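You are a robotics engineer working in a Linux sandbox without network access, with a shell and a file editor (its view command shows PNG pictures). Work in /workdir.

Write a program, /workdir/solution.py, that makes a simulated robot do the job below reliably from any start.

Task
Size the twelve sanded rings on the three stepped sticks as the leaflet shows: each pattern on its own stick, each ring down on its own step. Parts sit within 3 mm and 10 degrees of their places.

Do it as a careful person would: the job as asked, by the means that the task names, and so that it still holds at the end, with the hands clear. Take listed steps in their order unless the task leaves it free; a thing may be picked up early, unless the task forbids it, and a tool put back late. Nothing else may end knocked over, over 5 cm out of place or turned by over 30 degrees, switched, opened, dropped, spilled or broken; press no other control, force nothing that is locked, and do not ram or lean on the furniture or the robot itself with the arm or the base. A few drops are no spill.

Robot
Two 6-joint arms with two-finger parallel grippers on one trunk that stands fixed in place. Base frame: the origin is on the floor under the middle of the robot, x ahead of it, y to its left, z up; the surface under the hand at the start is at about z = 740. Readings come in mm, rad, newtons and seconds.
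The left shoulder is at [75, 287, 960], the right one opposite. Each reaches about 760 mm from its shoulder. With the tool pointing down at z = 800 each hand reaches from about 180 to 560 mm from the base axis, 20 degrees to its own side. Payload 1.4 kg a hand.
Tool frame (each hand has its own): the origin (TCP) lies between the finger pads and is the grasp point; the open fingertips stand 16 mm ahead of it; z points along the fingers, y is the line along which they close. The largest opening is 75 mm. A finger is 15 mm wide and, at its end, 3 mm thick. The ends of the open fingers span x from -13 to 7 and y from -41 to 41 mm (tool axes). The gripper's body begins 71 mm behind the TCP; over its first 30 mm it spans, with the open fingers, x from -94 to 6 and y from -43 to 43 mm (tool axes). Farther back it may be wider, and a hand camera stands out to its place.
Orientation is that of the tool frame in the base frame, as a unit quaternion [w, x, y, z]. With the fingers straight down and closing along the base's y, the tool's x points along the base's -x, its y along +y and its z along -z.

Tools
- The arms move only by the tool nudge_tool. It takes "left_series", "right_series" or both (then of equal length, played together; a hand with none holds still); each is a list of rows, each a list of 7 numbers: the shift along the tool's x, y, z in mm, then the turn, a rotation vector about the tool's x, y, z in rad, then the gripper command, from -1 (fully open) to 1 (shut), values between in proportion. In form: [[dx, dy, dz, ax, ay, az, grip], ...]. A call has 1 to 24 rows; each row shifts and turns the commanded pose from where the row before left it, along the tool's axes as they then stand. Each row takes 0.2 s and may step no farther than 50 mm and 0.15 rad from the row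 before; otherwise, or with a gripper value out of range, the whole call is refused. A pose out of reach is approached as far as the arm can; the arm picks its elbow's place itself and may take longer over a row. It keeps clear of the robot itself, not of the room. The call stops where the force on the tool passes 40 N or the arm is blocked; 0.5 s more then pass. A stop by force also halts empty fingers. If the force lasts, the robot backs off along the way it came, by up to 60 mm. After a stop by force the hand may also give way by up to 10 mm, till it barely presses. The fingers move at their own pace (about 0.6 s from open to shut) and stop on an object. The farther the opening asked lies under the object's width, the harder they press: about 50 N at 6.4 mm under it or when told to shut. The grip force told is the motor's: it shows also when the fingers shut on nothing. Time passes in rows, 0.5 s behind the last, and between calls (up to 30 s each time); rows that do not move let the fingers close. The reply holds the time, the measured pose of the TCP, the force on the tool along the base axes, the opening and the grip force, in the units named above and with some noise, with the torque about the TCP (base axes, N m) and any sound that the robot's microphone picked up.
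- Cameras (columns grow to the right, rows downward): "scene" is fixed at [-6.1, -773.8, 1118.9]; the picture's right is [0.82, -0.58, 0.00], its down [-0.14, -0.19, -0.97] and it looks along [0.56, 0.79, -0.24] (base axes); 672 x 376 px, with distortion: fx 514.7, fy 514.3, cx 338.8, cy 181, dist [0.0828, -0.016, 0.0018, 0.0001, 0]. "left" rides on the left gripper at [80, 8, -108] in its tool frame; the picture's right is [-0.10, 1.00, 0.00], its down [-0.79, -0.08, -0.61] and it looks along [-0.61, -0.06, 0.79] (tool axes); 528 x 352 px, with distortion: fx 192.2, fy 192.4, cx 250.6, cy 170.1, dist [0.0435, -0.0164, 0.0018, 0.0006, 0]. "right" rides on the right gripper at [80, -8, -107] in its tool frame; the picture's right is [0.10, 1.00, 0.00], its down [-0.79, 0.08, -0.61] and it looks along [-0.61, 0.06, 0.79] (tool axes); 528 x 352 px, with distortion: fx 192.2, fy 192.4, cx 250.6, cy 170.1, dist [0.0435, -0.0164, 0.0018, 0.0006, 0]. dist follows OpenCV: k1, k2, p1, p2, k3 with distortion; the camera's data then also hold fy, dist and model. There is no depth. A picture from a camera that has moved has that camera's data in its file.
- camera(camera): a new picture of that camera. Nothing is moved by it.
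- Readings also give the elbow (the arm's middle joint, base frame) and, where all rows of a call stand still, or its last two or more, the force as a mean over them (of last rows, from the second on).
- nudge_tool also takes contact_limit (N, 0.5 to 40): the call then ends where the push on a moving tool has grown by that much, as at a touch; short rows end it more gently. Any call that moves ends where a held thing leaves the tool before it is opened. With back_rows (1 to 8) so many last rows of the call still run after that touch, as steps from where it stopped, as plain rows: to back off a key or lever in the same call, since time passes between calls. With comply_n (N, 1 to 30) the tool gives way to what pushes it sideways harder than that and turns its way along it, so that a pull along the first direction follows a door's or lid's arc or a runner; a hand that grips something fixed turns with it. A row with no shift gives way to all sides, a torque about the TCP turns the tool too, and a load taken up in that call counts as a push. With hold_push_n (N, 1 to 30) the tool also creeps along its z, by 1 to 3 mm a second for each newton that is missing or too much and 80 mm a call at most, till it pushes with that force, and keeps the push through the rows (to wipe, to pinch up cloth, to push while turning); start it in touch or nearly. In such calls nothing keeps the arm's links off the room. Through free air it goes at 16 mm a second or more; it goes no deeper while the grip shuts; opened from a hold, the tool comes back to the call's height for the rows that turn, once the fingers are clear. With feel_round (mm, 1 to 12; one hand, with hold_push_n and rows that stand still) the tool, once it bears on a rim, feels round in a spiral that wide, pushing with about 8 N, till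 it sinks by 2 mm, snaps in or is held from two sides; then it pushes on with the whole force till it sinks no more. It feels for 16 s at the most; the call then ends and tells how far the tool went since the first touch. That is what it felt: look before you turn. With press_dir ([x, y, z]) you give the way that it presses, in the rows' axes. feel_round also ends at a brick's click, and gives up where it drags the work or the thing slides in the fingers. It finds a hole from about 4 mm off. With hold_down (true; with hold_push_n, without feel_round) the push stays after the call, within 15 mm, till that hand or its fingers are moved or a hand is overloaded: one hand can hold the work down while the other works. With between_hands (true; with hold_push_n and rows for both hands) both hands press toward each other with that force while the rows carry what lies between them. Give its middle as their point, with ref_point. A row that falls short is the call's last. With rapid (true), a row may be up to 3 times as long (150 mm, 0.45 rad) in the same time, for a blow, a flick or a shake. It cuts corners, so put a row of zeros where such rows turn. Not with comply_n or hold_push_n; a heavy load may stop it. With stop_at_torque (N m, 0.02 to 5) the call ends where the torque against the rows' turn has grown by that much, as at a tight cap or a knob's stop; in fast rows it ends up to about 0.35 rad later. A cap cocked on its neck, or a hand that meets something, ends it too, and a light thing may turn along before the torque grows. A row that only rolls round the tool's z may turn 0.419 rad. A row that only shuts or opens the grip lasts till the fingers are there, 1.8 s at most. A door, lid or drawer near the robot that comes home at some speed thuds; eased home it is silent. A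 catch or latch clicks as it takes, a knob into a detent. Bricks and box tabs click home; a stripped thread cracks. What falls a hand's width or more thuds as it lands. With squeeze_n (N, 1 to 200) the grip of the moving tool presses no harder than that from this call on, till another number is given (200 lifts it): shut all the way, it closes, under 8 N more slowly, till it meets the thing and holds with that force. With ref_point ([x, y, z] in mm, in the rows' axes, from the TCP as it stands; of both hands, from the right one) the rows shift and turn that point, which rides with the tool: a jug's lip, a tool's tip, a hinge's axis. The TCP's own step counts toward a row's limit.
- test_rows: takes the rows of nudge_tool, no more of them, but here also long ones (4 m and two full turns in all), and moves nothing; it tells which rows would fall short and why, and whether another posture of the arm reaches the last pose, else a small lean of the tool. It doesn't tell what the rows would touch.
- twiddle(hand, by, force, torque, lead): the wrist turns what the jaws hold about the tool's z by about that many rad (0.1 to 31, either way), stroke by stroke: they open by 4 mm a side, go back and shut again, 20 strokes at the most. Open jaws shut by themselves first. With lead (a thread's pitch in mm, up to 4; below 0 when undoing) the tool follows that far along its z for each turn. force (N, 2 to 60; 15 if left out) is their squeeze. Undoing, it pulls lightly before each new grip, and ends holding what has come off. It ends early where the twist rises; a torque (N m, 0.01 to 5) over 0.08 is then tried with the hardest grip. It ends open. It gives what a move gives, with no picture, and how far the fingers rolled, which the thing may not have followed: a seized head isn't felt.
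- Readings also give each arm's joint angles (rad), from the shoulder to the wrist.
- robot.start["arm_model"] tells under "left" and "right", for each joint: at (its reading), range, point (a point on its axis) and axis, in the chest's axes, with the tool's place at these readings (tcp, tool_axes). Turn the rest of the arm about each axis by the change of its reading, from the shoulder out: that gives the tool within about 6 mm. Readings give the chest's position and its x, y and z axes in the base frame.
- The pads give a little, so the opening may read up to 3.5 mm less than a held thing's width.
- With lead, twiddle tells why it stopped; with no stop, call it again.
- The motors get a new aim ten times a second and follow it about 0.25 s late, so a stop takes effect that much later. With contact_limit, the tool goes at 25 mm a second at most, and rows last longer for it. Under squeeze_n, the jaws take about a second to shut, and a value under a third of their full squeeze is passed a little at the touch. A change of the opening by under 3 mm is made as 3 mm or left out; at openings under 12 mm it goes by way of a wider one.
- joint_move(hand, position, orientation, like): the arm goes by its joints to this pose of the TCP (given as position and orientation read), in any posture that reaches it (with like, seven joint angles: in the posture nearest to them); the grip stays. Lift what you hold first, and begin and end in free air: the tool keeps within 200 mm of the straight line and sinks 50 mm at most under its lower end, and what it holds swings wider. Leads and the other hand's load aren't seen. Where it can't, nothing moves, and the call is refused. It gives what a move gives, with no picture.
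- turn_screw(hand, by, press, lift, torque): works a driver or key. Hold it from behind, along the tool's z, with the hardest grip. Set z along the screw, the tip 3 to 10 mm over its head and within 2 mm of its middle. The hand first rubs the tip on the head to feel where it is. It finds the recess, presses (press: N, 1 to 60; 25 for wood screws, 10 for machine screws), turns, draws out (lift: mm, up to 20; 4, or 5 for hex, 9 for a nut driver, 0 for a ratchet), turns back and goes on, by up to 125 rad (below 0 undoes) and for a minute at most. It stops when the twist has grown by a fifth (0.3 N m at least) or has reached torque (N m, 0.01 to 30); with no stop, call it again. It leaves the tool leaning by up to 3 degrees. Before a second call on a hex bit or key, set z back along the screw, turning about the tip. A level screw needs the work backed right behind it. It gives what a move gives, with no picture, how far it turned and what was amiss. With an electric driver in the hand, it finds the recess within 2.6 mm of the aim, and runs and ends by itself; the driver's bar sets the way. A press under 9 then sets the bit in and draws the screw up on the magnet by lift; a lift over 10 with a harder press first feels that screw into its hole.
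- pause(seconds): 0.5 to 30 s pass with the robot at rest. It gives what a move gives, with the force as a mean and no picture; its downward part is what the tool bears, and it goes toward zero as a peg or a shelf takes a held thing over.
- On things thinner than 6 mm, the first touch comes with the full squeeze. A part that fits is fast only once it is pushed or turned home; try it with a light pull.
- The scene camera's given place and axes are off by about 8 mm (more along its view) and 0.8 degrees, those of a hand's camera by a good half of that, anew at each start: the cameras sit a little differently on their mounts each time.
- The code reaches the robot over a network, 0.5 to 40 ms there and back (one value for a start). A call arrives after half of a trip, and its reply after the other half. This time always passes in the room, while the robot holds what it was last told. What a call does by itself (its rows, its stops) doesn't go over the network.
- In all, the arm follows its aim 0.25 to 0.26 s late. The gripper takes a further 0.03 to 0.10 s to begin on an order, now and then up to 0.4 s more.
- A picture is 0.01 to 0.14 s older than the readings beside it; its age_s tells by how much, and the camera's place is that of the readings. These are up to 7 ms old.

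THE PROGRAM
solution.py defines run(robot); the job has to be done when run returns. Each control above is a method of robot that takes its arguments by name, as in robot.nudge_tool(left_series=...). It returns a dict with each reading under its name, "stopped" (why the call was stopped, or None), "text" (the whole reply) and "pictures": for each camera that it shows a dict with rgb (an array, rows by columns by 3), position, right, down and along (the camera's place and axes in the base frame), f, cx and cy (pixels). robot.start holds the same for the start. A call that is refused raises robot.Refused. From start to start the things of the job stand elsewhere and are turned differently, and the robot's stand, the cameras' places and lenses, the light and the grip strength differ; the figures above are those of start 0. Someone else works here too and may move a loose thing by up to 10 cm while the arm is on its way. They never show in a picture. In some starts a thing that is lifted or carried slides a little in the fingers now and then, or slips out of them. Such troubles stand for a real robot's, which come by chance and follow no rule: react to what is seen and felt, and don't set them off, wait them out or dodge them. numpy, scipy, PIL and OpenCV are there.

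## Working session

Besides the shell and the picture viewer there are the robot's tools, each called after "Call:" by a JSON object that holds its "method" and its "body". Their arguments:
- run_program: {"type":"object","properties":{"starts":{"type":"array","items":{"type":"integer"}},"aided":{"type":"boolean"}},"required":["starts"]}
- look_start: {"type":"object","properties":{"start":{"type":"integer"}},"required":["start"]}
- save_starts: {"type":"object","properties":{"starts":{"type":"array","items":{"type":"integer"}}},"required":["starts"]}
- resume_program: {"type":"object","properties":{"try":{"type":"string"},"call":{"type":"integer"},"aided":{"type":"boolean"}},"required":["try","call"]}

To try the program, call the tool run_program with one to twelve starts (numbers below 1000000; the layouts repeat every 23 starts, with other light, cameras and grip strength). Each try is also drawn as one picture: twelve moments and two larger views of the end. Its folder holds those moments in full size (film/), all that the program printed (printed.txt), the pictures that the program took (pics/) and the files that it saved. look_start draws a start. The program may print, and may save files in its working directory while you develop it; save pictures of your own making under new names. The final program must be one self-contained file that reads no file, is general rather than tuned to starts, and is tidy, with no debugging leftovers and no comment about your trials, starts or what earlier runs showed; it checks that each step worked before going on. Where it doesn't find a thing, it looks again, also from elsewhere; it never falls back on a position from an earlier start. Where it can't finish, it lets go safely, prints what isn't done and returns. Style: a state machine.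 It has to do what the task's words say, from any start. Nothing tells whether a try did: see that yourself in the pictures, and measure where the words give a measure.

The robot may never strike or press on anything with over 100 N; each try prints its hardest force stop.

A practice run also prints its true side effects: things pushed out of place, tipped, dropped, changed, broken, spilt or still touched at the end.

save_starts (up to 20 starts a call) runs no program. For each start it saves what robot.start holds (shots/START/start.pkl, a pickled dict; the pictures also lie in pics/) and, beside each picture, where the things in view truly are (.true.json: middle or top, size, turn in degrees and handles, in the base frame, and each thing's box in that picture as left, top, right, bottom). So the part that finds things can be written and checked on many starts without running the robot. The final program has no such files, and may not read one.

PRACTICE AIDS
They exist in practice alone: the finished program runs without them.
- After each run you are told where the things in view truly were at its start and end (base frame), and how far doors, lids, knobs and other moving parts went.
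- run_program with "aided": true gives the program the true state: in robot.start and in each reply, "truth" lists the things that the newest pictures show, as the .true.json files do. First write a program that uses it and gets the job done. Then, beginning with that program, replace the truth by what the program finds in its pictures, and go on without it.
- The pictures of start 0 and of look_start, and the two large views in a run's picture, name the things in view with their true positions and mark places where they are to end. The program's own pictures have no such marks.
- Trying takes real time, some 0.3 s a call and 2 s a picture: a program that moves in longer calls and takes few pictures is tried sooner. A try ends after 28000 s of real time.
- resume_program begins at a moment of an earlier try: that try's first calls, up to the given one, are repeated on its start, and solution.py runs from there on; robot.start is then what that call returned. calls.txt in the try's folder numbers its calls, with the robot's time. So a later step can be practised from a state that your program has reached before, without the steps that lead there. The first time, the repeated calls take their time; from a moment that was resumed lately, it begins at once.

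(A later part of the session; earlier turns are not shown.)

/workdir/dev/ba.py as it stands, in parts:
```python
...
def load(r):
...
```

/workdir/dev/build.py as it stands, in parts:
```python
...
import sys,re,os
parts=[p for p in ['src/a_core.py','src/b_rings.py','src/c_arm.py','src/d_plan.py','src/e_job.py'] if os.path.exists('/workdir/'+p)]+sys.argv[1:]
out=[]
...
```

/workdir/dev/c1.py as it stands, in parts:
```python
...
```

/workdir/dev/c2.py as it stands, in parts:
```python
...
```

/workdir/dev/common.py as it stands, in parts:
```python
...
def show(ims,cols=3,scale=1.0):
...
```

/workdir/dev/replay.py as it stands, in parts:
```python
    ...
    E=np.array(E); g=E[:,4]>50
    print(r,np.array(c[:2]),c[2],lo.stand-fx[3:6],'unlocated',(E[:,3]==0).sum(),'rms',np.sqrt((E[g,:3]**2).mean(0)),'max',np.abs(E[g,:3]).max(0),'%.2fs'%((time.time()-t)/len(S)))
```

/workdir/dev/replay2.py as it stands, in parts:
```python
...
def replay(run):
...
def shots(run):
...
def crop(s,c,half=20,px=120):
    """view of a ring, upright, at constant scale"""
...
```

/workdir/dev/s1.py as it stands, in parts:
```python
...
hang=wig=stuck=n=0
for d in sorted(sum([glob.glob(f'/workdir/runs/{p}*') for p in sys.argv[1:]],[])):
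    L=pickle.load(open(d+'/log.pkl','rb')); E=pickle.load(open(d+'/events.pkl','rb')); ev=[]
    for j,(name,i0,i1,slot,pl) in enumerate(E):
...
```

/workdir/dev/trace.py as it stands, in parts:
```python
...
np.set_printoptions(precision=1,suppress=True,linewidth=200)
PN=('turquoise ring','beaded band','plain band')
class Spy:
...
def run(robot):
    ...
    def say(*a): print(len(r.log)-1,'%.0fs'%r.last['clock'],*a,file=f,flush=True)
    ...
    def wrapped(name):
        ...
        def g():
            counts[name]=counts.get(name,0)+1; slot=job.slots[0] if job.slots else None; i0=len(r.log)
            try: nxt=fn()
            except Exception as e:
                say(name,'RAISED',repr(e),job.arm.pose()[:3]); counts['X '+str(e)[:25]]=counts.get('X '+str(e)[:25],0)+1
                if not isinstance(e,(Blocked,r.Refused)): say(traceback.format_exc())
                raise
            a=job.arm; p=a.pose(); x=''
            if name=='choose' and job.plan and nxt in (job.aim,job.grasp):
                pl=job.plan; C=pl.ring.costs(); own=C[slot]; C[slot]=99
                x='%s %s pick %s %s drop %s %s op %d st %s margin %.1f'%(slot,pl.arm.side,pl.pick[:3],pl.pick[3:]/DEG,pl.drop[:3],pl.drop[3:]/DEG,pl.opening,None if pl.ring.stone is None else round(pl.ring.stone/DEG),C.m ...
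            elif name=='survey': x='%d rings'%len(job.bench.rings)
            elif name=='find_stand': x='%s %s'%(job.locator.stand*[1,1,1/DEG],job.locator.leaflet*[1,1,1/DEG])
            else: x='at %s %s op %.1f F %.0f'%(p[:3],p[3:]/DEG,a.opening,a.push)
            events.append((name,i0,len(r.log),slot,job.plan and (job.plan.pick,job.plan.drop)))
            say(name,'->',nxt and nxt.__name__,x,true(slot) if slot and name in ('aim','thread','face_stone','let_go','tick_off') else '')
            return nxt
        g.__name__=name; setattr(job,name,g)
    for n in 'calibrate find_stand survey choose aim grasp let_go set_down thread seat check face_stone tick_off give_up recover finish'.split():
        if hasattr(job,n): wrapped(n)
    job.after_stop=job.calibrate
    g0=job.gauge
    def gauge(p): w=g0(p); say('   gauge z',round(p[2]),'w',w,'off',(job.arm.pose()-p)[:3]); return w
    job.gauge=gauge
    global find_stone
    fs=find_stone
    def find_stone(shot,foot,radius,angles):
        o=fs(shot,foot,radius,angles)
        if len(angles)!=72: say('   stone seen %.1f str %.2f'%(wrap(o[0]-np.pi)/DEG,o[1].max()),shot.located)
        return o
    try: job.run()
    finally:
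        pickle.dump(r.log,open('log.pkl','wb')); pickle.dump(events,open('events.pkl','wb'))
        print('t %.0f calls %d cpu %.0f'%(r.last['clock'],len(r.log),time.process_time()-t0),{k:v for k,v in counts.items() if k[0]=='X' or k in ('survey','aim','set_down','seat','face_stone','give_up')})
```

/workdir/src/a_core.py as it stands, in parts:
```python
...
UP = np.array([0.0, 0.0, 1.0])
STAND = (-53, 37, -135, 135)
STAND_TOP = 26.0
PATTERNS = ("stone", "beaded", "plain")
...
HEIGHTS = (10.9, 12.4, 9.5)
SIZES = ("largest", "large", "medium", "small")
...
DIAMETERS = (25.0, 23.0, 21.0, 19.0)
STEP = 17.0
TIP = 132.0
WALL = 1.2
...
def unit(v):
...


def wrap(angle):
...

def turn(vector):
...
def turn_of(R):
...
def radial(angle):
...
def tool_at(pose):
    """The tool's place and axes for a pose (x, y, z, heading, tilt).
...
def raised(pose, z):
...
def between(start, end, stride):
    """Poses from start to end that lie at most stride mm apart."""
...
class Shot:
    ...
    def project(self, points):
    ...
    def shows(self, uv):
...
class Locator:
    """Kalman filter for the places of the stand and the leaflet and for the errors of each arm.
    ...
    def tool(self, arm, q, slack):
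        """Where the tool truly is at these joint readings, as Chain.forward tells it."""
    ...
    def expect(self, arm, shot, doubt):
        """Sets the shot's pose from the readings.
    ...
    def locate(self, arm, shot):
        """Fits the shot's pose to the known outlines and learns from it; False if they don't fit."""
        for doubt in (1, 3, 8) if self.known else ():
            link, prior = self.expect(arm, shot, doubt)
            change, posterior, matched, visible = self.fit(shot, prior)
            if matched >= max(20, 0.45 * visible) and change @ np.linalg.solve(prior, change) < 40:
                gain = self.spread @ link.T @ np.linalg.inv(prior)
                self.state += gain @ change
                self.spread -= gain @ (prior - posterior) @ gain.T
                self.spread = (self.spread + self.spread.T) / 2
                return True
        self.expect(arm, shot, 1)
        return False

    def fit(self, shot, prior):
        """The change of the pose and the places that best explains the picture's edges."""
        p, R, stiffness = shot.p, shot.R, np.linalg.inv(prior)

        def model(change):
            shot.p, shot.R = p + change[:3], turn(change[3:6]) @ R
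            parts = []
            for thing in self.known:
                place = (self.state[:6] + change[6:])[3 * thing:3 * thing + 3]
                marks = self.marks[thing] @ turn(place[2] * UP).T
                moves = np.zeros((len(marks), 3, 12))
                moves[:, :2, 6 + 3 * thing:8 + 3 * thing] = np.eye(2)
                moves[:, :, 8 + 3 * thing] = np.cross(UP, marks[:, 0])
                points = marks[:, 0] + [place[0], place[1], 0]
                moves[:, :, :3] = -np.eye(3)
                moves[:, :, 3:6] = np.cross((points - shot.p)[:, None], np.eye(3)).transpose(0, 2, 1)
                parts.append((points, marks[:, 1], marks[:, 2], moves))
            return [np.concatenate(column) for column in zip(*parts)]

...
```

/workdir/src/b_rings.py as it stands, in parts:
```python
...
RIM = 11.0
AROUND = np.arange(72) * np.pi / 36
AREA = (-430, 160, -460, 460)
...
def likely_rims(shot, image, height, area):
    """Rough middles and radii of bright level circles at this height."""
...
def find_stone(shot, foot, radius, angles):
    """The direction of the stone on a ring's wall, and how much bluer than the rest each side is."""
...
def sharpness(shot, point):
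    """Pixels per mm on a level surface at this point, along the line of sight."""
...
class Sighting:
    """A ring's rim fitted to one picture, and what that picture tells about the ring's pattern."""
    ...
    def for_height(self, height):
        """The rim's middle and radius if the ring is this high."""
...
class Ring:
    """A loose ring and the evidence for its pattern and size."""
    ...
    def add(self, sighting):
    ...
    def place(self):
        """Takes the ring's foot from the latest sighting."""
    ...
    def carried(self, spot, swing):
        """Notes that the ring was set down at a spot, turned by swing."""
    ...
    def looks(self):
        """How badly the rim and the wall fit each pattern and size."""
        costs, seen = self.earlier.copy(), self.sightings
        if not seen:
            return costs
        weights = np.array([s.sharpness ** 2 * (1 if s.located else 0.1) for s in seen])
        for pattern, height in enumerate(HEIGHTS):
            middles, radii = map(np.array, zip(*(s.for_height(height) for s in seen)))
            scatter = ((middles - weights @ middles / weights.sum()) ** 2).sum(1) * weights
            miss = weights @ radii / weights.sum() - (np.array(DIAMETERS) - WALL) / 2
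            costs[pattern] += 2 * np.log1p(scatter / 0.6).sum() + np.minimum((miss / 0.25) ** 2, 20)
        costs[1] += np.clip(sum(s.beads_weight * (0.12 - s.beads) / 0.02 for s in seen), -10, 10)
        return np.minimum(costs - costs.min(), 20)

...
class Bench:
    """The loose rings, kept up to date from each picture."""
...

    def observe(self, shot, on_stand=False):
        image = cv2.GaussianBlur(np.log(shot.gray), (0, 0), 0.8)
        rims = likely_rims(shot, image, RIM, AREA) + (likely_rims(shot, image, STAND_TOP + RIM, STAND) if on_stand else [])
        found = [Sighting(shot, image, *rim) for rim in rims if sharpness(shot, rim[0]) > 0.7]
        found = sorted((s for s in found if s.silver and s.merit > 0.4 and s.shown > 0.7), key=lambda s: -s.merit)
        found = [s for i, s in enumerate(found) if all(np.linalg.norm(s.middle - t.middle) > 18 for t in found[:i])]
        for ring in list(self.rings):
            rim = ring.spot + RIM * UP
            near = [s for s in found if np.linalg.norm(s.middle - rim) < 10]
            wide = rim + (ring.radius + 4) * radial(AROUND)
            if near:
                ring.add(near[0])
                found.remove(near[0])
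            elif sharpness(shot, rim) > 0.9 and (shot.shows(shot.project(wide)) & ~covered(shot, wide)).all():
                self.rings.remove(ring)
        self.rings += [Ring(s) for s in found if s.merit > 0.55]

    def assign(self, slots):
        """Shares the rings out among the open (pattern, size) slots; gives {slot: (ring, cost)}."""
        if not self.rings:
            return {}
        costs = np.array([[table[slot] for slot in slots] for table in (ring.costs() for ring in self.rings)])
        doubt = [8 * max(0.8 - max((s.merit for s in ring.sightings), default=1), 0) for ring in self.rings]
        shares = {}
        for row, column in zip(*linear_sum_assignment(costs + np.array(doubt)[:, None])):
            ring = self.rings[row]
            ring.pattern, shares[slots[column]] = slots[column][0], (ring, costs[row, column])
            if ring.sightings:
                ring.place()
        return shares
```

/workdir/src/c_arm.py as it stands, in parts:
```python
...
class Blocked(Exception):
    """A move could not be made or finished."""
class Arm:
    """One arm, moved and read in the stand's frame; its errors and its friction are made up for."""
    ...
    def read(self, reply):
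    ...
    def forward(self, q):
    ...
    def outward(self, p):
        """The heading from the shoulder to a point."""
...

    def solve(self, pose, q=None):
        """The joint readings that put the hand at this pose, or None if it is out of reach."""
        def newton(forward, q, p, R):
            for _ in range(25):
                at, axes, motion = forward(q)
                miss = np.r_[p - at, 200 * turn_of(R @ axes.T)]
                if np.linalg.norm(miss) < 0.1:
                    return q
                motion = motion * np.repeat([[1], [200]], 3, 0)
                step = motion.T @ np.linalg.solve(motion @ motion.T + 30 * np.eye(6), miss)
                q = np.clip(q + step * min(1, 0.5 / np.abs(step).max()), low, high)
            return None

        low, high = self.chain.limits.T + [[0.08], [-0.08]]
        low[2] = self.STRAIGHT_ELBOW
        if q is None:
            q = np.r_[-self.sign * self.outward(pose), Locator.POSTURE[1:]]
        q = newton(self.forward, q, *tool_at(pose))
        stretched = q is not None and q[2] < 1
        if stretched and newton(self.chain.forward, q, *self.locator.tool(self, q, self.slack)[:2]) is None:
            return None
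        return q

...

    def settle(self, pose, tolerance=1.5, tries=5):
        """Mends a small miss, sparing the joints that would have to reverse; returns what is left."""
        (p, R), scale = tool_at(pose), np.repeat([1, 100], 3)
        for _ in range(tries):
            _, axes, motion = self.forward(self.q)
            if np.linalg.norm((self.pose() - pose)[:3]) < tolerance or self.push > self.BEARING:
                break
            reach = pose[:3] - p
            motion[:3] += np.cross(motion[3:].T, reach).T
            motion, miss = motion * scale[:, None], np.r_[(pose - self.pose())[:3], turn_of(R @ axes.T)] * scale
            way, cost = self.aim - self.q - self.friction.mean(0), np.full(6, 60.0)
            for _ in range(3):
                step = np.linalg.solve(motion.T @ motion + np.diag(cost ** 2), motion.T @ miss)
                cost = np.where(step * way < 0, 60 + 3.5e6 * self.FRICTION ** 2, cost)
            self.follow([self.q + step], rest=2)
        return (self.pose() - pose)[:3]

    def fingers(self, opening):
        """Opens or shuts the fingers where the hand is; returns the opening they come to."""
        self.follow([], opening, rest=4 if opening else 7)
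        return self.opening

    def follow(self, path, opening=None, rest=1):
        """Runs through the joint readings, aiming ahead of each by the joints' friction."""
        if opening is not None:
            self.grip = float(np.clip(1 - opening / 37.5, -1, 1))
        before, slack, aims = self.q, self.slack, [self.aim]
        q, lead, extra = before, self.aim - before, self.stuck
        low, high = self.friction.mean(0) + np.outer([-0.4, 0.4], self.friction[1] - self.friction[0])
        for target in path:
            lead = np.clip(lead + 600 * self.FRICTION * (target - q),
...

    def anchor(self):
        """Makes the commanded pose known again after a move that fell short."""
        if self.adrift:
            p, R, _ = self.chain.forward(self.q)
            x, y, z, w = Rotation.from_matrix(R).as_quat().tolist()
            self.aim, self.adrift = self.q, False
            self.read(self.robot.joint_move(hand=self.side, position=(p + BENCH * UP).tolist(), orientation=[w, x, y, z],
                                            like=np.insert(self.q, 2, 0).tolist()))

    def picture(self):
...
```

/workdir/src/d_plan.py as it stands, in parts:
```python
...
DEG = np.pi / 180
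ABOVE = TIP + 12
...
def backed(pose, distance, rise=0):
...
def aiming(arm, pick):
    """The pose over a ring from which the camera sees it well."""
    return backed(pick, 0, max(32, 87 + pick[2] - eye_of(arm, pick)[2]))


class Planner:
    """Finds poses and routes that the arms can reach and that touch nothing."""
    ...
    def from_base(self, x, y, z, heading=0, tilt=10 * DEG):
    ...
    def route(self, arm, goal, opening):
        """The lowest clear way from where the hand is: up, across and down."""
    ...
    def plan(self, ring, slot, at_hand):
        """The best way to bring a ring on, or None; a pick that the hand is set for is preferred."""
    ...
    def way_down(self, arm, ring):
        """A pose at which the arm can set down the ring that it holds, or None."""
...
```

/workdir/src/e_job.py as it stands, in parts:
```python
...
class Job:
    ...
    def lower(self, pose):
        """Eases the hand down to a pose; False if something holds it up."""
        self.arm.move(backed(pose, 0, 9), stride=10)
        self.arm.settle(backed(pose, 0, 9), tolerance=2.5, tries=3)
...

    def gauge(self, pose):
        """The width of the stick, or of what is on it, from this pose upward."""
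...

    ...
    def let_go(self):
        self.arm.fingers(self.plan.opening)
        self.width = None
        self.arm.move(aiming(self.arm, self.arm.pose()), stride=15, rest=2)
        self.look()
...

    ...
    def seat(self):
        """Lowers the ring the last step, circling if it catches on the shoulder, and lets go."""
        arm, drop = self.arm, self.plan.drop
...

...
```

View /workdir/v/a.png

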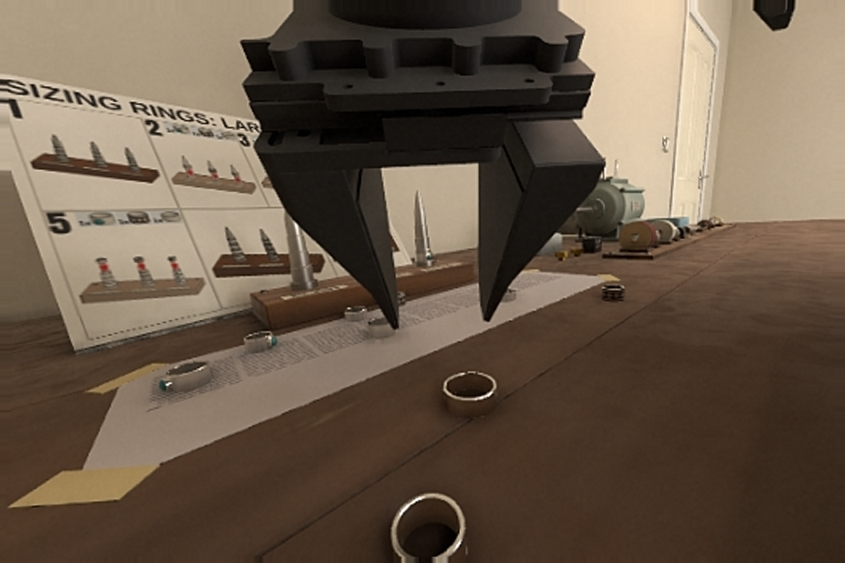

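```bash
cd /workdir; python3 - <<'E'
s=open('src/c_arm.py').read()
a=s.index("    def solve(self, pose, q=None):"); b=s.index("    def settle(self")
s=s[:a]+'''    def nearest(self, forward, q, p, R):
        """The joint readings near q that bring the tool closest to p and R, and the miss that is left."""
        low, high = self.chain.limits.T + [[0.08], [-0.08]]
        low[2] = self.STRAIGHT_ELBOW
        for _ in range(25):
            at, axes, motion = forward(q)
            miss, motion = np.r_[p - at, 200 * turn_of(R @ axes.T)], motion * np.repeat([[1], [200]], 3, 0)
            for _ in range(2):
                step = motion.T @ np.linalg.solve(motion @ motion.T + 30 * np.eye(6), miss)
                motion[:, ((q <= low) & (step < 0)) | ((q >= high) & (step > 0))] = 0
            if np.abs(step).max() < 1e-4:
                break
            q = np.clip(q + step * min(1, 0.5 / np.abs(step).max()), low, high)
        return q, np.linalg.norm(miss)

    def solve(self, pose):
        """The joint readings for a pose, or None unless both they and the true joints are in range."""
        q = np.r_[-self.sign * self.outward(pose), Locator.POSTURE[1:]]
        q, miss = self.nearest(self.forward, q, *tool_at(pose))
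        if miss < 0.5 and q[2] < 1:
            miss = self.nearest(self.chain.forward, q, *self.locator.tool(self, q, self.slack)[:2])[1]
        return q if miss < 0.5 else None

    def move(self, *poses, opening=None, stride=30, rest=1):
        """Moves straight from pose to pose, stride mm a row, as nearly as the joints allow."""
        path = [self.q]
        for start, end in zip((self.pose(),) + poses, poses):
            for pose in between(start, end, stride)[1:]:
                q, miss = self.nearest(self.forward, path[-1], *tool_at(pose))
                path.append(q)
        if miss > 20:
            raise Blocked("a pose is out of reach")
        self.follow(path[1:], opening, rest)

'''+s[b:]
s=s.replace('''        """Opens or shuts the fingers where the hand is; returns the opening they come to."""
        self.follow([], opening, rest=4 if opening else 7)''','''        """Eases off any push, then opens or shuts the fingers; returns the opening they come to."""
        self.run([self.q + np.clip(self.aim - self.q, *self.lead_range())], opening, rest=4 if opening else 7)''')
a=s.index("    def follow(self"); b=s.index("    def anchor(self")
s=s[:a]+'''    def lead_range(self):
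        """How far each joint's aim may lie below and above its reading without moving it."""
        return self.friction.mean(0) + np.outer([-0.4, 0.4], self.friction[1] - self.friction[0])

    def follow(self, path, opening=None, rest=1):
        """Runs through the joint readings, aiming ahead of each by the joints' friction."""
        before, slack, aims = self.q, self.slack, []
        q, lead, extra, (low, high) = before, self.aim - before, self.stuck, self.lead_range()
        for target in path:
            lead = np.clip(lead + 600 * self.FRICTION * (target - q),
                           np.minimum(lead + np.minimum(extra, 0), low), np.maximum(lead + np.maximum(extra, 0), high))
            aims.append(target + np.clip(lead, -self.FRICTION - 0.025, self.FRICTION + 0.025))
            q, extra, slack = target, 0, np.clip(slack + (target - q) / 0.003, -1, 1)
        self.run(aims, opening, rest)
        asked, moved, self.slack = q - before, self.q - before, slack
        self.stuck = 0.3 * self.FRICTION * np.sign(asked) * (np.abs(asked) > 0.001) * (moved * asked < 0.3 * asked ** 2)
        if np.abs(asked).max() < 0.04 * (len(path) + rest):
            slid = np.array([[-1], [1]]) * moved * (moved * slack > 0) > 0.006
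            self.friction += 0.15 * slid * np.clip(self.aim - self.q - self.friction, -0.01, 0.01)

    def run(self, aims, opening, rest):
        """Commands the joints through these aims, then holds still for rest rows."""
        if opening is not None:
            self.grip = float(np.clip(1 - opening / 37.5, -1, 1))
        poses, rows = [self.chain.forward(aim) for aim in [self.aim] + aims], []
        for (p0, R0, _), (p1, R1, _) in zip(poses, poses[1:]):
            swing = turn_of(R0.T @ R1)
            parts = int(max(np.linalg.norm(p1 - p0) / 49, np.linalg.norm(swing) / 0.148)) + 1
            rows += [[*((p1 - p0) @ R0 @ turn(swing * k / parts) / parts), *(swing / parts)] for k in range(parts)]
        rows = [[float(x) for x in row] + [self.grip] for row in rows + [[0] * 6] * rest]
        for first in range(0, len(rows), 24):
            reply = self.robot.nudge_tool(**{self.side + "_series": rows[first:first + 24]}, squeeze_n=self.SQUEEZE)
            self.read(reply)
            if reply["stopped"] or "out of reach" in reply["text"]:
                self.aim, self.adrift = self.q, "commanded pose is now the measured one" not in reply["text"]
                raise Blocked("the arm was stopped" if reply["stopped"] else "the arm fell short")
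        self.aim = aims[-1]

'''+s[b:]
open('src/c_arm.py','w').write(s)

s=open('src/e_job.py').read()
a=s.index("        self.arm.move(backed(pose, 0, 9), stride=10)"); b=s.index("    def gauge(self")
s=s[:a]+'''        self.arm.move(backed(pose, 0, 11), stride=10, rest=2)
        self.arm.settle(raised(pose, min(self.arm.pose()[2], pose[2] + 11)), tolerance=2.5, tries=3)
        self.arm.move(backed(pose, 0, 1), stride=5, rest=2)
        miss = self.arm.settle(raised(pose, min(self.arm.pose()[2], pose[2])))
        return np.linalg.norm(miss) < 4

'''+s[b:]
a=s.index('        """Lowers the ring the last step'); b=s.index("        arm.fingers(self.plan.opening)\n        self.width = None\n        return self.check")
s=s[:a]+'''        """Lowers the ring the last step and lets go; if it has caught on the shoulder, it now slides home."""
        arm = self.arm
        arm.move(backed(self.plan.drop, 0, 3), stride=4, rest=2)
'''+s[b:]
open('src/e_job.py','w').write(s)

s=open('src/b_rings.py').read()
a=s.index("        for ring in list(self.rings):"); b=s.index("        self.rings += [Ring(s)")
s=s[:a]+'''        for ring in self.rings:
            near = [s for s in found if np.linalg.norm(s.middle - ring.spot - RIM * UP) < 10]
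            if near:
                ring.add(near[0])
                found.remove(near[0])
'''+s[b:]
open('src/b_rings.py','w').write(s)
E
cat > dev/v7.py <<'E'
"""replays the rings' evidence of trace runs: sightings vs truth -> sight.pkl"""
from replay2 import *
from b_rings import *
import glob
PN=('turquoise ring','beaded band','plain band')
for d in sorted(sum([glob.glob(f'/workdir/runs/{p}*') for p in sys.argv[1:]],[])):
    run=d.split('/')[-1]; S=replay(run); E=pickle.load(open(d+'/events.pkl','rb')); out=[]; false=0; missed=[]
    for s in S:
        ev=[e for e in E if e[1]<=s.i<e[2]]
        if not ev or ev[0][0] not in ('survey','aim','let_go'): continue
        B=Bench(); image=cv2.GaussianBlur(np.log(s.gray),(0,0),0.8)
        found=[Sighting(s,image,*r) for r in likely_rims(s,image,RIM,AREA) if sharpness(s,r[0])>0.7]
        found=[x for x in found if x.silver and x.merit>0.4 and x.shown>0.7]; hit=set()
        for x in found:
            n=min(s.T,key=lambda n:np.linalg.norm(s.T[n]['c']-x.middle)); t=s.T[n]
            if np.linalg.norm(t['c'][:2]-x.middle[:2])>8: false+=x.merit>0.55; continue
            hit.add(n); out.append((ev[0][0],s.i,n,t['c'],t['yaw'],x))
        if ev[0][0]=='aim':
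            sp=ev[0][4][0][:2]; n=min(s.T,key=lambda n:np.linalg.norm(s.T[n]['c'][:2]-sp))
            if n not in hit: missed.append(s.i)
    pickle.dump(out,open(d+'/sight.pkl','wb')); print(run,len(S),'unlocated',[s.i for s in S if not s.located],'false',false,'aim missed',missed,flush=True)
E
cd dev; (python3 v7.py 012 013_start9 > /tmp/a.txt &  python3 v7.py 013_start1 > /tmp/b.txt; wait); cat /tmp/a.txt /tmp/b.txt
```

```text
012_start0 50 unlocated [374] false 0 aim missed []
012_start4 64 unlocated [60] false 0 aim missed [275]
013_start93 54 unlocated [] false 0 aim missed [60]
013_start94 53 unlocated [] false 0 aim missed []
013_start95 48 unlocated [] false 0 aim missed []
013_start97 50 unlocated [60, 359] false 0 aim missed []
013_start98 55 unlocated [172] false 0 aim missed [92]
013_start100 57 unlocated [] false 0 aim missed []
013_start102 53 unlocated [60] false 0 aim missed []
013_start106 34 unlocated [] false 0 aim missed []
013_start113 59 unlocated [] false 0 aim missed []
013_start114 55 unlocated [] false 1 aim missed []
```

```bash
cd /workdir/dev; cat > v8.py <<'E'
from replay2 import *
from b_rings import *
ims=[]
for a in sys.argv[1:]:
    run,i=a.split(':'); i=int(i); s=[x for x in shots(run) if x.i==i][0]; E=pickle.load(open(f'/workdir/runs/{run}/events.pkl','rb'))
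    sp=[e for e in E if e[1]<=i<e[2]][0][4][0][:3]; image=cv2.GaussianBlur(np.log(s.gray),(0,0),0.8)
    x=Sighting(s,image,sp+RIM*UP,11); rims=[r for r in likely_rims(s,image,RIM,AREA) if np.linalg.norm(r[0][:2]-sp[:2])<15]
    print(a,'merit %.2f shown %.2f sharp %.2f'%(x.merit,x.shown,x.sharpness),x.silver,x.middle-sp,x.radius,rims,s.p[2]); ims.append(crop(s,sp+6*UP,30,300))
show(ims,4,1)
E
python3 v8.py 013_start93:60 013_start98:92 012_start4:275
```

```text
013_start93:60 merit 0.60 shown 1.00 sharp 1.03 True [-0.51 -0.8  11.  ] 12.04552236261977 [] 89.10875765083449
013_start98:92 merit 0.75 shown 1.00 sharp 1.12 True [ 2.45  1.46 11.  ] 12.41622087468749 [(array([-141., -114.,   11.]), np.float64(8.9))] 85.97592824972794
012_start4:275 merit 0.32 shown 1.00 sharp 1.01 True [ 2.98  1.35 11.  ] 11.435196336454721 [(array([-115., -144.,   11.]), np.float64(11.9))] 87.72660274727112
```

View /workdir/v/a.png

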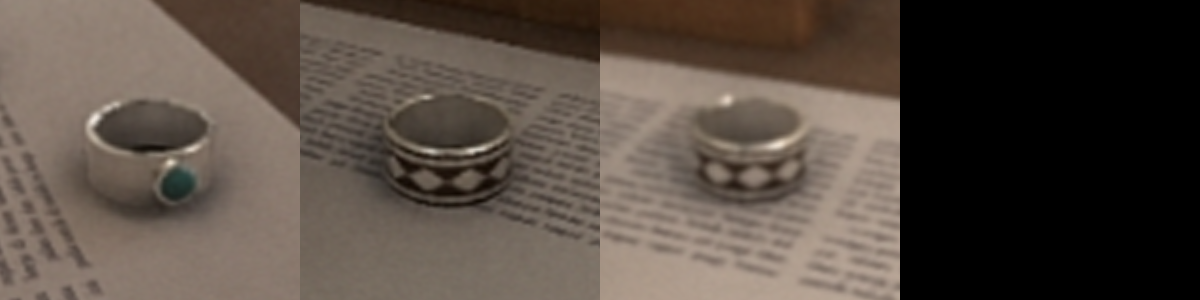

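```bash
cd /workdir/dev; cat > v9.py <<'E'
from replay2 import *
from b_rings import *
import glob
rows=[]; bead={0:[],1:[],2:[]}; stn={0:[],1:[],2:[]}; bareviol=0; nb=0; rad=[]; serr=[]
for f in sorted(glob.glob('/workdir/runs/01[23]*/sight.pkl')):
    O=pickle.load(open(f,'rb')); names={o[2] for o in O}
    for n in names:
        p=0 if 'turq' in n else 1 if 'bead' in n else 2; k=SIZES.index(n.split()[0]); L=[o for o in O if o[2]==n]
        for o in L:
            x=o[5]; stn[p].append(x.stone_strength); rad.append((x.sharpness,x.for_height(HEIGHTS[p])[1]-(DIAMETERS[k]-WALL)/2,p))
            if x.beads_weight>0.3: bead[p].append(x.beads)
            if p==0:
                nb+=1; d=np.radians(o[4]-90); bareviol+=x.bare[round(d/AROUND[1])%72]
                if x.stone_strength>0.16: serr.append((x.stone_strength,x.sharpness,np.degrees(wrap(x.stone-d))))
        X=[o[5] for o in L if o[0]=='survey' and o[1]<60 and o[5].located]
        if len(X)<2: rows.append((p,len(X),np.nan,np.nan)); continue
        A=[];b=[]
        for x in X:
            sl=(x.middle-x.eye)[:2]/(x.eye[2]-x.middle[2]); w=x.sharpness
            for j in range(2): A.append(w*np.r_[np.eye(2)[j],sl[j]]); b.append(w*x.middle[j])
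        A=np.array(A); C=np.linalg.inv(A.T@A+1e-9*np.eye(3)); h=(C@A.T@b)[2]+RIM
        on=abs(L[0][3][0]+140)<68 and abs(L[0][3][1])<230
        rows.append((p,len(X),h-0.4*on,np.sqrt(C[2,2])))
R=np.array(rows); print('views',np.bincount(R[:,1].astype(int)))
for p in range(3):
    r=R[(R[:,0]==p)&(R[:,1]>1)]; print(PATTERNS[p],'h',np.percentile(r[:,2],[0,5,50,95,100]),'z',np.percentile((r[:,2]-np.median(r[:,2]))/r[:,3],[0,16,84,100]),'lever',np.percentile(r[:,3],[50,95]),'beads',np.percentile(bead[p],[0,2,50,98,100]),'stone',np.percentile(stn[p],[50,98,100]))
rad=np.array(rad)
for lo,hi in((0.7,1),(1,1.4),(1.4,3)): print('radius',lo,[np.percentile(rad[(rad[:,0]>lo)&(rad[:,0]<=hi)&(rad[:,2]==p),1],[0,16,84,100]) for p in range(3)])
serr=np.array(serr); print('bare violations',bareviol,nb)
for lo,hi in((.16,.3),(.3,.45),(.45,1)): print('stone err',lo,((serr[:,0]>lo)&(serr[:,0]<=hi)).sum(),np.percentile(abs(serr[(serr[:,0]>lo)&(serr[:,0]<=hi),2]),[50,90,100]))
E
python3 v9.py
```

```text
views [ 0 11 34 50 34 15]
stone h [10.   10.41 10.78 11.44 12.22] z [-0.47 -0.27  0.41  0.94] lever [0.78 1.75] beads [-0.35 -0.31 -0.1  -0.05 -0.05] stone [0.31 0.7  0.79]
beaded h [11.62 11.86 12.26 12.72 13.51] z [-0.57 -0.29  0.41  1.03] lever [0.83 1.99] beads [0.13 0.16 0.45 0.68 0.71] stone [0.01 0.08 0.1 ]
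plain h [ 7.86  8.76  9.3  10.04 10.68] z [-0.54 -0.26  0.41  0.68] lever [0.67 2.09] beads [-0.16 -0.16 -0.12 -0.07 -0.06] stone [0.01 0.09 0.09]
radius 0.7 [array([-0.45, -0.19,  0.08,  0.43]), array([-0.3 , -0.12,  0.14,  0.53]), array([-0.26, -0.18,  0.14,  0.58])]
radius 1 [array([-0.38, -0.14,  0.12,  0.32]), array([-0.36, -0.1 ,  0.14,  0.86]), array([-0.3 , -0.12,  0.08,  0.25])]
radius 1.4 [array([-0.36, -0.09,  0.15,  0.31]), array([-0.18, -0.09,  0.07,  0.19]), array([-0.21, -0.1 ,  0.04,  0.1 ])]
bare violations 0 291
stone err 0.16 24 [0.98 4.21 6.63]
stone err 0.3 43 [1.4  3.04 3.96]
stone err 0.45 106 [0.95 2.71 8.91]
```

```bash
cd /workdir; python3 - <<'E'
s=open('src/b_rings.py').read()
s=s.replace("(0.12 - s.beads) / 0.02","(0.05 - s.beads) / 0.02")
a=s.index("    def observe(self"); b=s.index("    def assign(self")
s=s[:a]+'''    def observe(self, shot, on_stand=False):
        """Takes in a picture; returns the rings that it shows."""
        image = cv2.GaussianBlur(np.log(shot.gray), (0, 0), 0.8)
        rims = [(ring.spot + RIM * UP, ring.radius - WALL / 2) for ring in self.rings]
        rims += likely_rims(shot, image, RIM, AREA)
        rims += likely_rims(shot, image, STAND_TOP + RIM, STAND) if on_stand else []
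        found = [Sighting(shot, image, *rim) for rim in rims
                 if sharpness(shot, rim[0]) > 0.7 and shot.shows(shot.project(rim[0][None]))[0]]
        found = sorted((s for s in found if s.silver and s.merit > 0.35 and s.shown > 0.7), key=lambda s: -s.merit)
        found = [s for i, s in enumerate(found) if all(np.linalg.norm(s.middle - t.middle) > 18 for t in found[:i])]
        seen = []
        for sighting in found:
            ring = next((ring for ring in self.rings if np.linalg.norm(sighting.middle - ring.spot - RIM * UP) < 10), None)
            if ring is not None:
                ring.add(sighting)
                seen.append(ring)
            elif sighting.merit > 0.55:
                self.rings.append(Ring(sighting))
        return seen

    def forget(self, ring):
        self.rings = [other for other in self.rings if other is not ring]

'''+s[b:]
s=s.replace('"""Takes in a picture; returns the rings that it shows."""','"""Takes in a picture; returns the known rings that it shows in their places."""')
open('src/b_rings.py','w').write(s)

s=open('src/d_plan.py').read()
s=s.replace("87 + pick[2]","105 + pick[2]")
open('src/d_plan.py','w').write(s)

s=open('src/a_core.py').read()
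s=s.replace('''        for doubt in (1, 3, 8) if self.known else ():
            link, prior = self.expect(arm, shot, doubt)
            change, posterior, matched, visible = self.fit(shot, prior)''','''        for things, doubt in ((self.known, 1), (self.known, 3), ([0], 1), (self.known, 8)) if self.known else ():
            link, prior = self.expect(arm, shot, doubt)
            change, posterior, matched, visible = self.fit(shot, things, prior)''')
s=s.replace("def fit(self, shot, prior):","def fit(self, shot, things, prior):").replace("            for thing in self.known:\n                place","            for thing in things:\n                place")
open('src/a_core.py','w').write(s)
E
cat > src/e_job.py <<'E'
from d_plan import *


# --------------------------------------------------------------------------------------- the job

VIEWS = [(-290, -260), (-180, -260), (-70, -260), (30, -250), (-70, -80), (-180, -80), (-290, -80),
         (-290, 80), (-180, 80), (-70, 80), (30, 250), (-70, 260), (-180, 260), (-290, 260)]
SEARCHES = [((0, 0), 0), ((50, 0), 35 * DEG), ((-40, 0), -35 * DEG), ((25, 80), 0), ((25, -80), 0)]
TRIES = 40


class Job:
    """The state machine. Each state is a method that returns the next one, or None at the end."""

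    def __init__(self, robot):
        self.refused, self.locator, self.bench = robot.Refused, Locator(), Bench()
        self.arms = [Arm(robot, side, self.locator) for side in ("right", "left")]
        self.planner = Planner(self.locator, self.bench, self.arms)
        self.slots = [(pattern, size) for size in range(4) for pattern in range(3)]
        self.undone = list(self.slots)
        self.arm = self.arms[0]
        self.plan = None                    # how the ring in work is being moved
        self.seen = []                      # the rings that the last look showed, until the hand moves on
        self.width = None                   # the opening at which a ring is held
        self.resume = self.calibrate        # the state that follows a recovery
        self.tries = self.searches = self.stops = 0

    def run(self):
        state = self.calibrate
        while state is not None:
            try:
                state = state()
            except (Blocked, self.refused):
                self.stops += 1
                state = self.recover if self.stops < TRIES else None
        for pattern, size in self.undone:
            print(f"Not done: the {SIZES[size]} {PATTERNS[pattern]} ring is not in its place.")

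    # Helpers

    def parking(self, arm):
        return self.planner.from_base(310, 360 * arm.sign, 260)

    def travel(self, arm, goal, opening=None):
        """Takes an arm to a pose, after parking the other one."""
        if arm is not self.arm:
            self.travel(self.arm, self.parking(self.arm))
            self.arm = arm
        self.seen = []
        arm.move(*self.planner.route(arm, goal, opening or arm.opening), opening=opening, rest=2)

    def look(self):
        self.seen = self.bench.observe(self.arm.look(), on_stand=self.searches > 0)

    def view(self, spot, swing=0):
        view = self.planner.view(spot, swing) or self.planner.view(spot, 0)
        if view:
            self.travel(*view, opening=75)
            self.look()

    def shares(self):
        """The ring for each open slot, where one fits well enough."""
        return {slot: ring for slot, (ring, cost) in self.bench.assign(self.slots).items() if cost < 15}

    def at_hand(self, arm, pick):
        """Whether the hand hovers where it can go straight down to this pick."""
        off = self.arm.pose() - aiming(arm, pick)
        return arm is self.arm and np.linalg.norm(off[:2]) < 14 and abs(off[2]) < 30 and np.abs(off[3:]).max() < 8 * DEG

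    def holding(self):
        return self.width is not None and abs(self.arm.opening - self.width) < 5

    def check_hold(self):
        if not self.holding():
            raise Blocked("the ring has left the fingers")

    def release(self):
        self.width = None
        self.arm.fingers(self.plan.opening)

    def lower(self, pose):
        """Eases the hand down to a pose; False if something keeps it off."""
        arm = self.arm
        arm.move(backed(pose, 0, 11), stride=10, rest=2)
        arm.settle(raised(pose, min(arm.pose()[2], pose[2] + 11)), tolerance=2.5, tries=3)
        arm.move(backed(pose, 0, 1), stride=5, rest=2)
        return np.linalg.norm(arm.settle(raised(pose, min(arm.pose()[2], pose[2])))) < 4

    def gauge(self, pose):
        """Shuts the fingers round a stick; gives the greatest width from this pose upward."""
        self.arm.move(pose, stride=8, rest=2)
        self.arm.settle(pose, tolerance=2.5, tries=3)
        return self.arm.fingers(0)

    # States

    def calibrate(self):
        """Finds how each camera sits on its hand, with the fingers seen against the wall."""
        for arm in self.arms:
            self.arm = arm
            arm.move(self.parking(arm))
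            for heading, tilt in ((0, 65), (-25, 60), (15, 50)):
                arm.move(self.planner.from_base(400, 360 * arm.sign, 310, heading * DEG * arm.sign, tilt * DEG),
                         opening=75, rest=3)
                views = [(arm.picture(), arm.opening)]
                arm.fingers(25)
                if arm.calibrate(views + [(arm.picture(), arm.opening)]):
                    break
            arm.move(self.parking(arm), opening=75)
        return self.find_stand

    def find_stand(self):
        """Finds the stand by its labels and the paper strip, and then the leaflet behind it."""
        self.resume = self.find_stand
        locator, views = self.locator, [(400, 220, 190, -10, 10), (400, 0, 170, -15, 10), (490, 100, 170, -15, 30)]
        for first, way in product(range(len(views)), (1, -1)):
            locator.forget()
            shots = []
            for arm in self.arms[::way]:
                self.arm = arm
                for x, y, z, heading, tilt in views[first:] + views[:first]:
                    arm.move(self.planner.from_base(x, y * arm.sign, z, heading * DEG * arm.sign, tilt * DEG), rest=2)
                    if not locator.known:
                        locator.search(0, [arm.look()], (0, 0), (110, 150), 6)
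                    shots.append(arm.look())
                if len(locator.known) == 1:
                    locator.search(1, shots, (70, 0), (45, 180), 5)
                arm.move(self.parking(arm))
            if sum(shot.located for shot in shots) >= 5:
                return self.survey
        return None

    def survey(self):
        """Looks over the whole bench."""
        self.resume = self.choose
        for x, y in VIEWS:
            self.view(np.array([x, y, 0.0]))
        return self.choose

    def search(self):
        """Looks for missing rings, starting under the hand, from other places each time."""
        (dx, dy), swing = SEARCHES[self.searches % len(SEARCHES)]
        self.searches += 1
        here, spots = self.arm.pose()[:3] * [1, 1, 0], [np.array([x + dx, y + dy, 0.0]) for x, y in VIEWS]
        for spot in sorted([here] + spots, key=lambda spot: np.linalg.norm(spot - here)):
            self.view(spot, swing)
            if len(self.shares()) == len(self.slots):
                break
        return self.choose

    def choose(self):
        """Decides which ring is next and how to take it."""
        self.resume, self.tries = self.choose, self.tries + 1
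        if not self.slots:
            return self.finish
        if self.tries > TRIES:
            return self.give_up
        slot, shares = self.slots[0], self.shares()
        if slot not in shares:
            return self.search if self.searches < 2 * len(SEARCHES) else self.give_up
        if len(shares) < len(self.slots) and self.searches < 2:
            return self.search
        ring = shares[slot]
        self.plan = self.planner.plan(ring, slot, self.at_hand)
        if self.plan is None:
            self.bench.forget(ring)
            return self.search
        return self.grasp if ring in self.seen and self.at_hand(self.plan.arm, self.plan.pick) else self.aim

    def aim(self):
        """Looks closely at the ring from just over it."""
        arm, ring, pick, _, opening = self.plan
        self.travel(arm, aiming(arm, pick), opening)
        self.look()
        if ring not in self.seen:
            self.view(ring.spot)
            ring.shunned.append(pick[3])
            if ring not in self.seen:
                self.bench.forget(ring)
        return self.choose

    def grasp(self):
        """Goes down round the ring, shuts the fingers and checks the ring's size between them."""
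        arm, ring, pick, drop, opening = self.plan
        self.seen = []
        ring.shunned.append(pick[3])
        arm.move(aiming(arm, pick), opening=opening, stride=10, rest=0)
        if not self.lower(pick) or not DIAMETERS[-1] - 1.5 < arm.fingers(0) < DIAMETERS[0] + 5:
            return self.let_go
        self.width = arm.opening
        ring.widths.append(self.width)
        ring.shunned.pop()
        if drop[2] > 0 and self.shares().get(self.slots[0]) is not ring:
            return self.let_go
        arm.move(backed(pick, 0, 28), stride=12)
        self.check_hold()
        return self.thread if drop[2] > 0 else self.set_down

    def set_down(self):
        """Puts the ring down where it is easier to take."""
        arm, ring, pick, drop, _ = self.plan
        self.travel(arm, backed(drop, 0, 28))
        self.check_hold()
        self.lower(drop)
        ring.carried(arm.pose()[:3] * [1, 1, 0], drop[3] - pick[3])
        return self.let_go

    def let_go(self):
        """Leaves the ring on the bench and sees how it lies."""
        self.release()
        self.arm.move(aiming(self.arm, self.arm.pose()), stride=15, rest=2)
        self.look()
        return self.choose

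    def thread(self):
        """Carries the ring over the stick's tip and down to just over its step."""
        arm, drop = self.arm, self.plan.drop
        above = raised(drop, ABOVE)
        self.travel(arm, raised(backed(drop, 85), 50))
        self.check_hold()
        self.resume = self.check
        arm.move(backed(above, 45, 6), above, stride=25, rest=2)
        arm.look()
        arm.settle(above, tolerance=2)
        self.check_hold()
        for z, tolerance in ((TIP - 18, 2), (drop[2] + STEP + 4, 1.5)):
            arm.move(raised(drop, z), stride=8, rest=2)
            if arm.settle(raised(drop, z), tolerance, tries=3)[2] > 6:
                raise Blocked("the ring does not go down the stick")
            self.check_hold()
        return self.seat

    def seat(self):
        """Lowers the ring the last step and lets go; if it has caught on the shoulder, it now slides home."""
        self.arm.move(backed(self.plan.drop, 0, 3), stride=4, rest=2)
        self.release()
        return self.check

    def check(self):
        """Feels that the ring is on its own step and does not hang on the shoulder over it."""
        arm, ring, _, drop, opening = self.plan
        least, self.tries = DIAMETERS[self.slots[0][1]] - 1.5, self.tries + 1
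        if self.tries > TRIES:
            arm.move(backed(drop, 50, 30), stride=12)
            return self.give_up
        if np.linalg.norm((arm.pose() - drop)[:2]) > 12:
            self.travel(arm, backed(drop, 50, STEP), opening)
        if self.gauge(backed(drop, 0, STEP - 1)) > least:
            self.width = arm.opening
            arm.move(backed(drop, 0, STEP + 6), stride=5, rest=2)
            return self.seat
        self.release()
        seated = self.gauge(backed(drop, 0, 2)) > least
        self.release()
        arm.move(backed(drop, 35, 22), stride=12, rest=2)
        self.bench.forget(ring)
        if not seated:
            return self.choose
        return self.face_stone if self.slots[0][0] == 0 else self.tick_off

    def face_stone(self):
        """Turns a stone ring on its stick until the stone faces the label."""
        arm, drop = self.arm, self.plan.drop
        stone, blue = find_stone(arm.look(), drop[:3], DIAMETERS[self.slots[0][1]] / 2,
                                 np.pi + drop[3] + np.linspace(-1.5, 1.5, 87))
        swing = wrap(np.pi - stone) if blue.max() > 0.16 else np.pi
        if abs(swing) < 5 * DEG:
            return self.tick_off
        half = np.r_[0, 0, 0, np.clip(swing / 2, -20 * DEG, 20 * DEG), 0]
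        arm.move(backed(drop - half, 0, 8), stride=12)
        self.gauge(backed(drop - half, 0, 2))
        arm.move(backed(drop + half, 0, 3), stride=12, rest=2)
        self.release()
        return self.check

    def tick_off(self):
        self.undone.remove(self.slots.pop(0))
        self.tries = self.searches = self.stops = 0
        return self.choose

    def give_up(self):
        """Leaves a stick whose next ring cannot be placed, as the smaller ones would block it."""
        self.slots = [slot for slot in self.slots if slot[0] != self.slots[0][0]]
        self.tries = self.searches = 0
        return self.choose

    def recover(self):
        """After a stop or a slip: frees the hand, and sets down a ring that it still holds."""
        arm = self.arm
        arm.anchor()
        pose, at_stick = arm.pose(), self.resume == self.check
        if self.holding() and pose[2] > 8:
            drop = self.planner.way_down(arm, self.plan.ring) if self.stops < TRIES / 2 else None
            if drop is not None:
                arm.move(raised(pose, max(pose[2], ABOVE) if at_stick else pose[2] + 20), stride=10)
                self.plan, self.resume = self.plan._replace(drop=drop), self.choose
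                return self.set_down
            self.lower(raised(pose, self.plan.drop[2]))
        elif self.width is not None and not self.holding():
            self.bench.forget(self.plan.ring)
        self.width = None
        arm.fingers(max(arm.opening, 40))
        if pose[2] < ABOVE:
            arm.move(backed(arm.pose(), 15, 25), stride=10, rest=2)
        return self.resume

    def finish(self):
        self.travel(self.arm, self.parking(self.arm), 75)
        return None


def run(robot):
    Job(robot).run()
E
python3 - <<'E'
s=open('/workdir/dev/trace.py').read()
s=s.replace("'calibrate find_stand survey choose","'calibrate find_stand survey search choose").replace("job.after_stop=job.calibrate","job.resume=job.calibrate\n    if 'inject' in globals(): inject(job,r,say)").replace("elif name=='survey'","elif name in('survey','search')").replace("k in ('survey','aim'","k in ('search','aim'")
s=s.replace("name in ('aim','thread','face_stone','let_go','tick_off')","name in ('aim','thread','face_stone','let_go','tick_off','search','check')")
open('/workdir/dev/trace.py','w').write(s)
E
cat > dev/faults.py <<'E'
def inject(job,r,say):
    """dev only: makes drops, slides and wrong beliefs to exercise the recovery"""
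    rng=np.random.default_rng(int(abs(r.start['left_position'][0]*1000+r.start['right_position'][1]*37))); done=set()
    KINDS=['drop1','drop2','drop3','drop4','moved','late','slide','tilt']
    todo={slot:KINDS[(i+rng.integers(8))%8] for i,slot in enumerate(job.slots) if rng.random()<0.6}
    def due(*kinds):
        slot=job.slots[0]
        if todo.get(slot) in kinds and slot not in done: done.add(slot); say('FAULT',todo[slot],slot); return todo[slot]
    def drop(a): a.fingers(45); a.fingers(0); raise Blocked('injected drop')
    for a in job.arms:
        def wrapmove(a,m=None):
            m=a.move
            def move(*poses,**k):
                if job.width is not None and job.resume==job.check and len(poses)==2:
                    if due('drop2'): m(between(a.pose(),poses[0],10)[rng.integers(3,9)],**k); drop(a)
                    if due('drop3'): m(poses[0],backed(poses[1],rng.uniform(0,30)),**k); drop(a)
                m(*poses,**k)
                if job.width is not None and len(poses)==3 and due('drop1'): drop(a)
                if job.width is not None and len(poses)==1 and poses[0][2]==TIP-18 and due('drop4'): drop(a)
            a.move=move
        wrapmove(a)
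    aim,grasp=job.aim,job.grasp
    def aim2():
        if due('moved'):
            d=np.r_[rng.uniform(40,70)*unit(-job.plan.pick[:3]+[-220,0,0]),0,0]; job.plan.ring.spot=job.plan.ring.spot+d[:3]; job.plan.ring.sightings=[]; job.plan=job.plan._replace(pick=job.plan.pick+d)
        return aim()
    def grasp2():
        p=job.plan.pick; k=due('late','slide','tilt') if job.plan.drop[2]>0 else None
        if k=='late': p=p+np.r_[rng.uniform(10,25)*radial(p[3]+rng.choice([-1.57,1.57,3.14])),0,0]
        if k=='slide': p=backed(p,rng.choice([-4,6]),rng.uniform(0,4))
        if k=='tilt': p=p-[0,0,0,0,rng.uniform(15,25)*DEG]; p=p if job.arm.solve(p) is not None else job.plan.pick
        job.plan=job.plan._replace(pick=p); return grasp()
    aim2.__name__='aim'; grasp2.__name__='grasp'; job.aim,job.grasp=aim2,grasp2
E
cat > dev/r1.py <<'E'
"""short fault digest: python3 dev/r1.py runprefix"""
import sys,glob,re
for d in sorted(glob.glob(f'/workdir/runs/{sys.argv[1]}*')):
    out=[]; cur=None
    for l in open(d+'/log.txt'):
        w=l.split()
        if len(w)<3: continue
        if w[2]=='FAULT': cur=[w[0],w[3]]; out.append(cur)
        elif cur is not None:
            if w[2] in('tick_off','give_up'): cur.append('OK' if w[2]=='tick_off' else 'GAVE UP'); cur=None
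            elif w[2]=='!!': cur.append('!!')
            elif w[2] in 'search aim grasp set_down let_go thread seat check face_stone recover'.split(): cur.append(w[2][:3]+('*' if 'RAISED' in l else ''))
    print(d.split('/')[-1])
    for c in out: print('  ',' '.join(c)[:150])
E
python3 dev/build.py dev/faults.py dev/trace.py
```

```text
built 1382 lines
```

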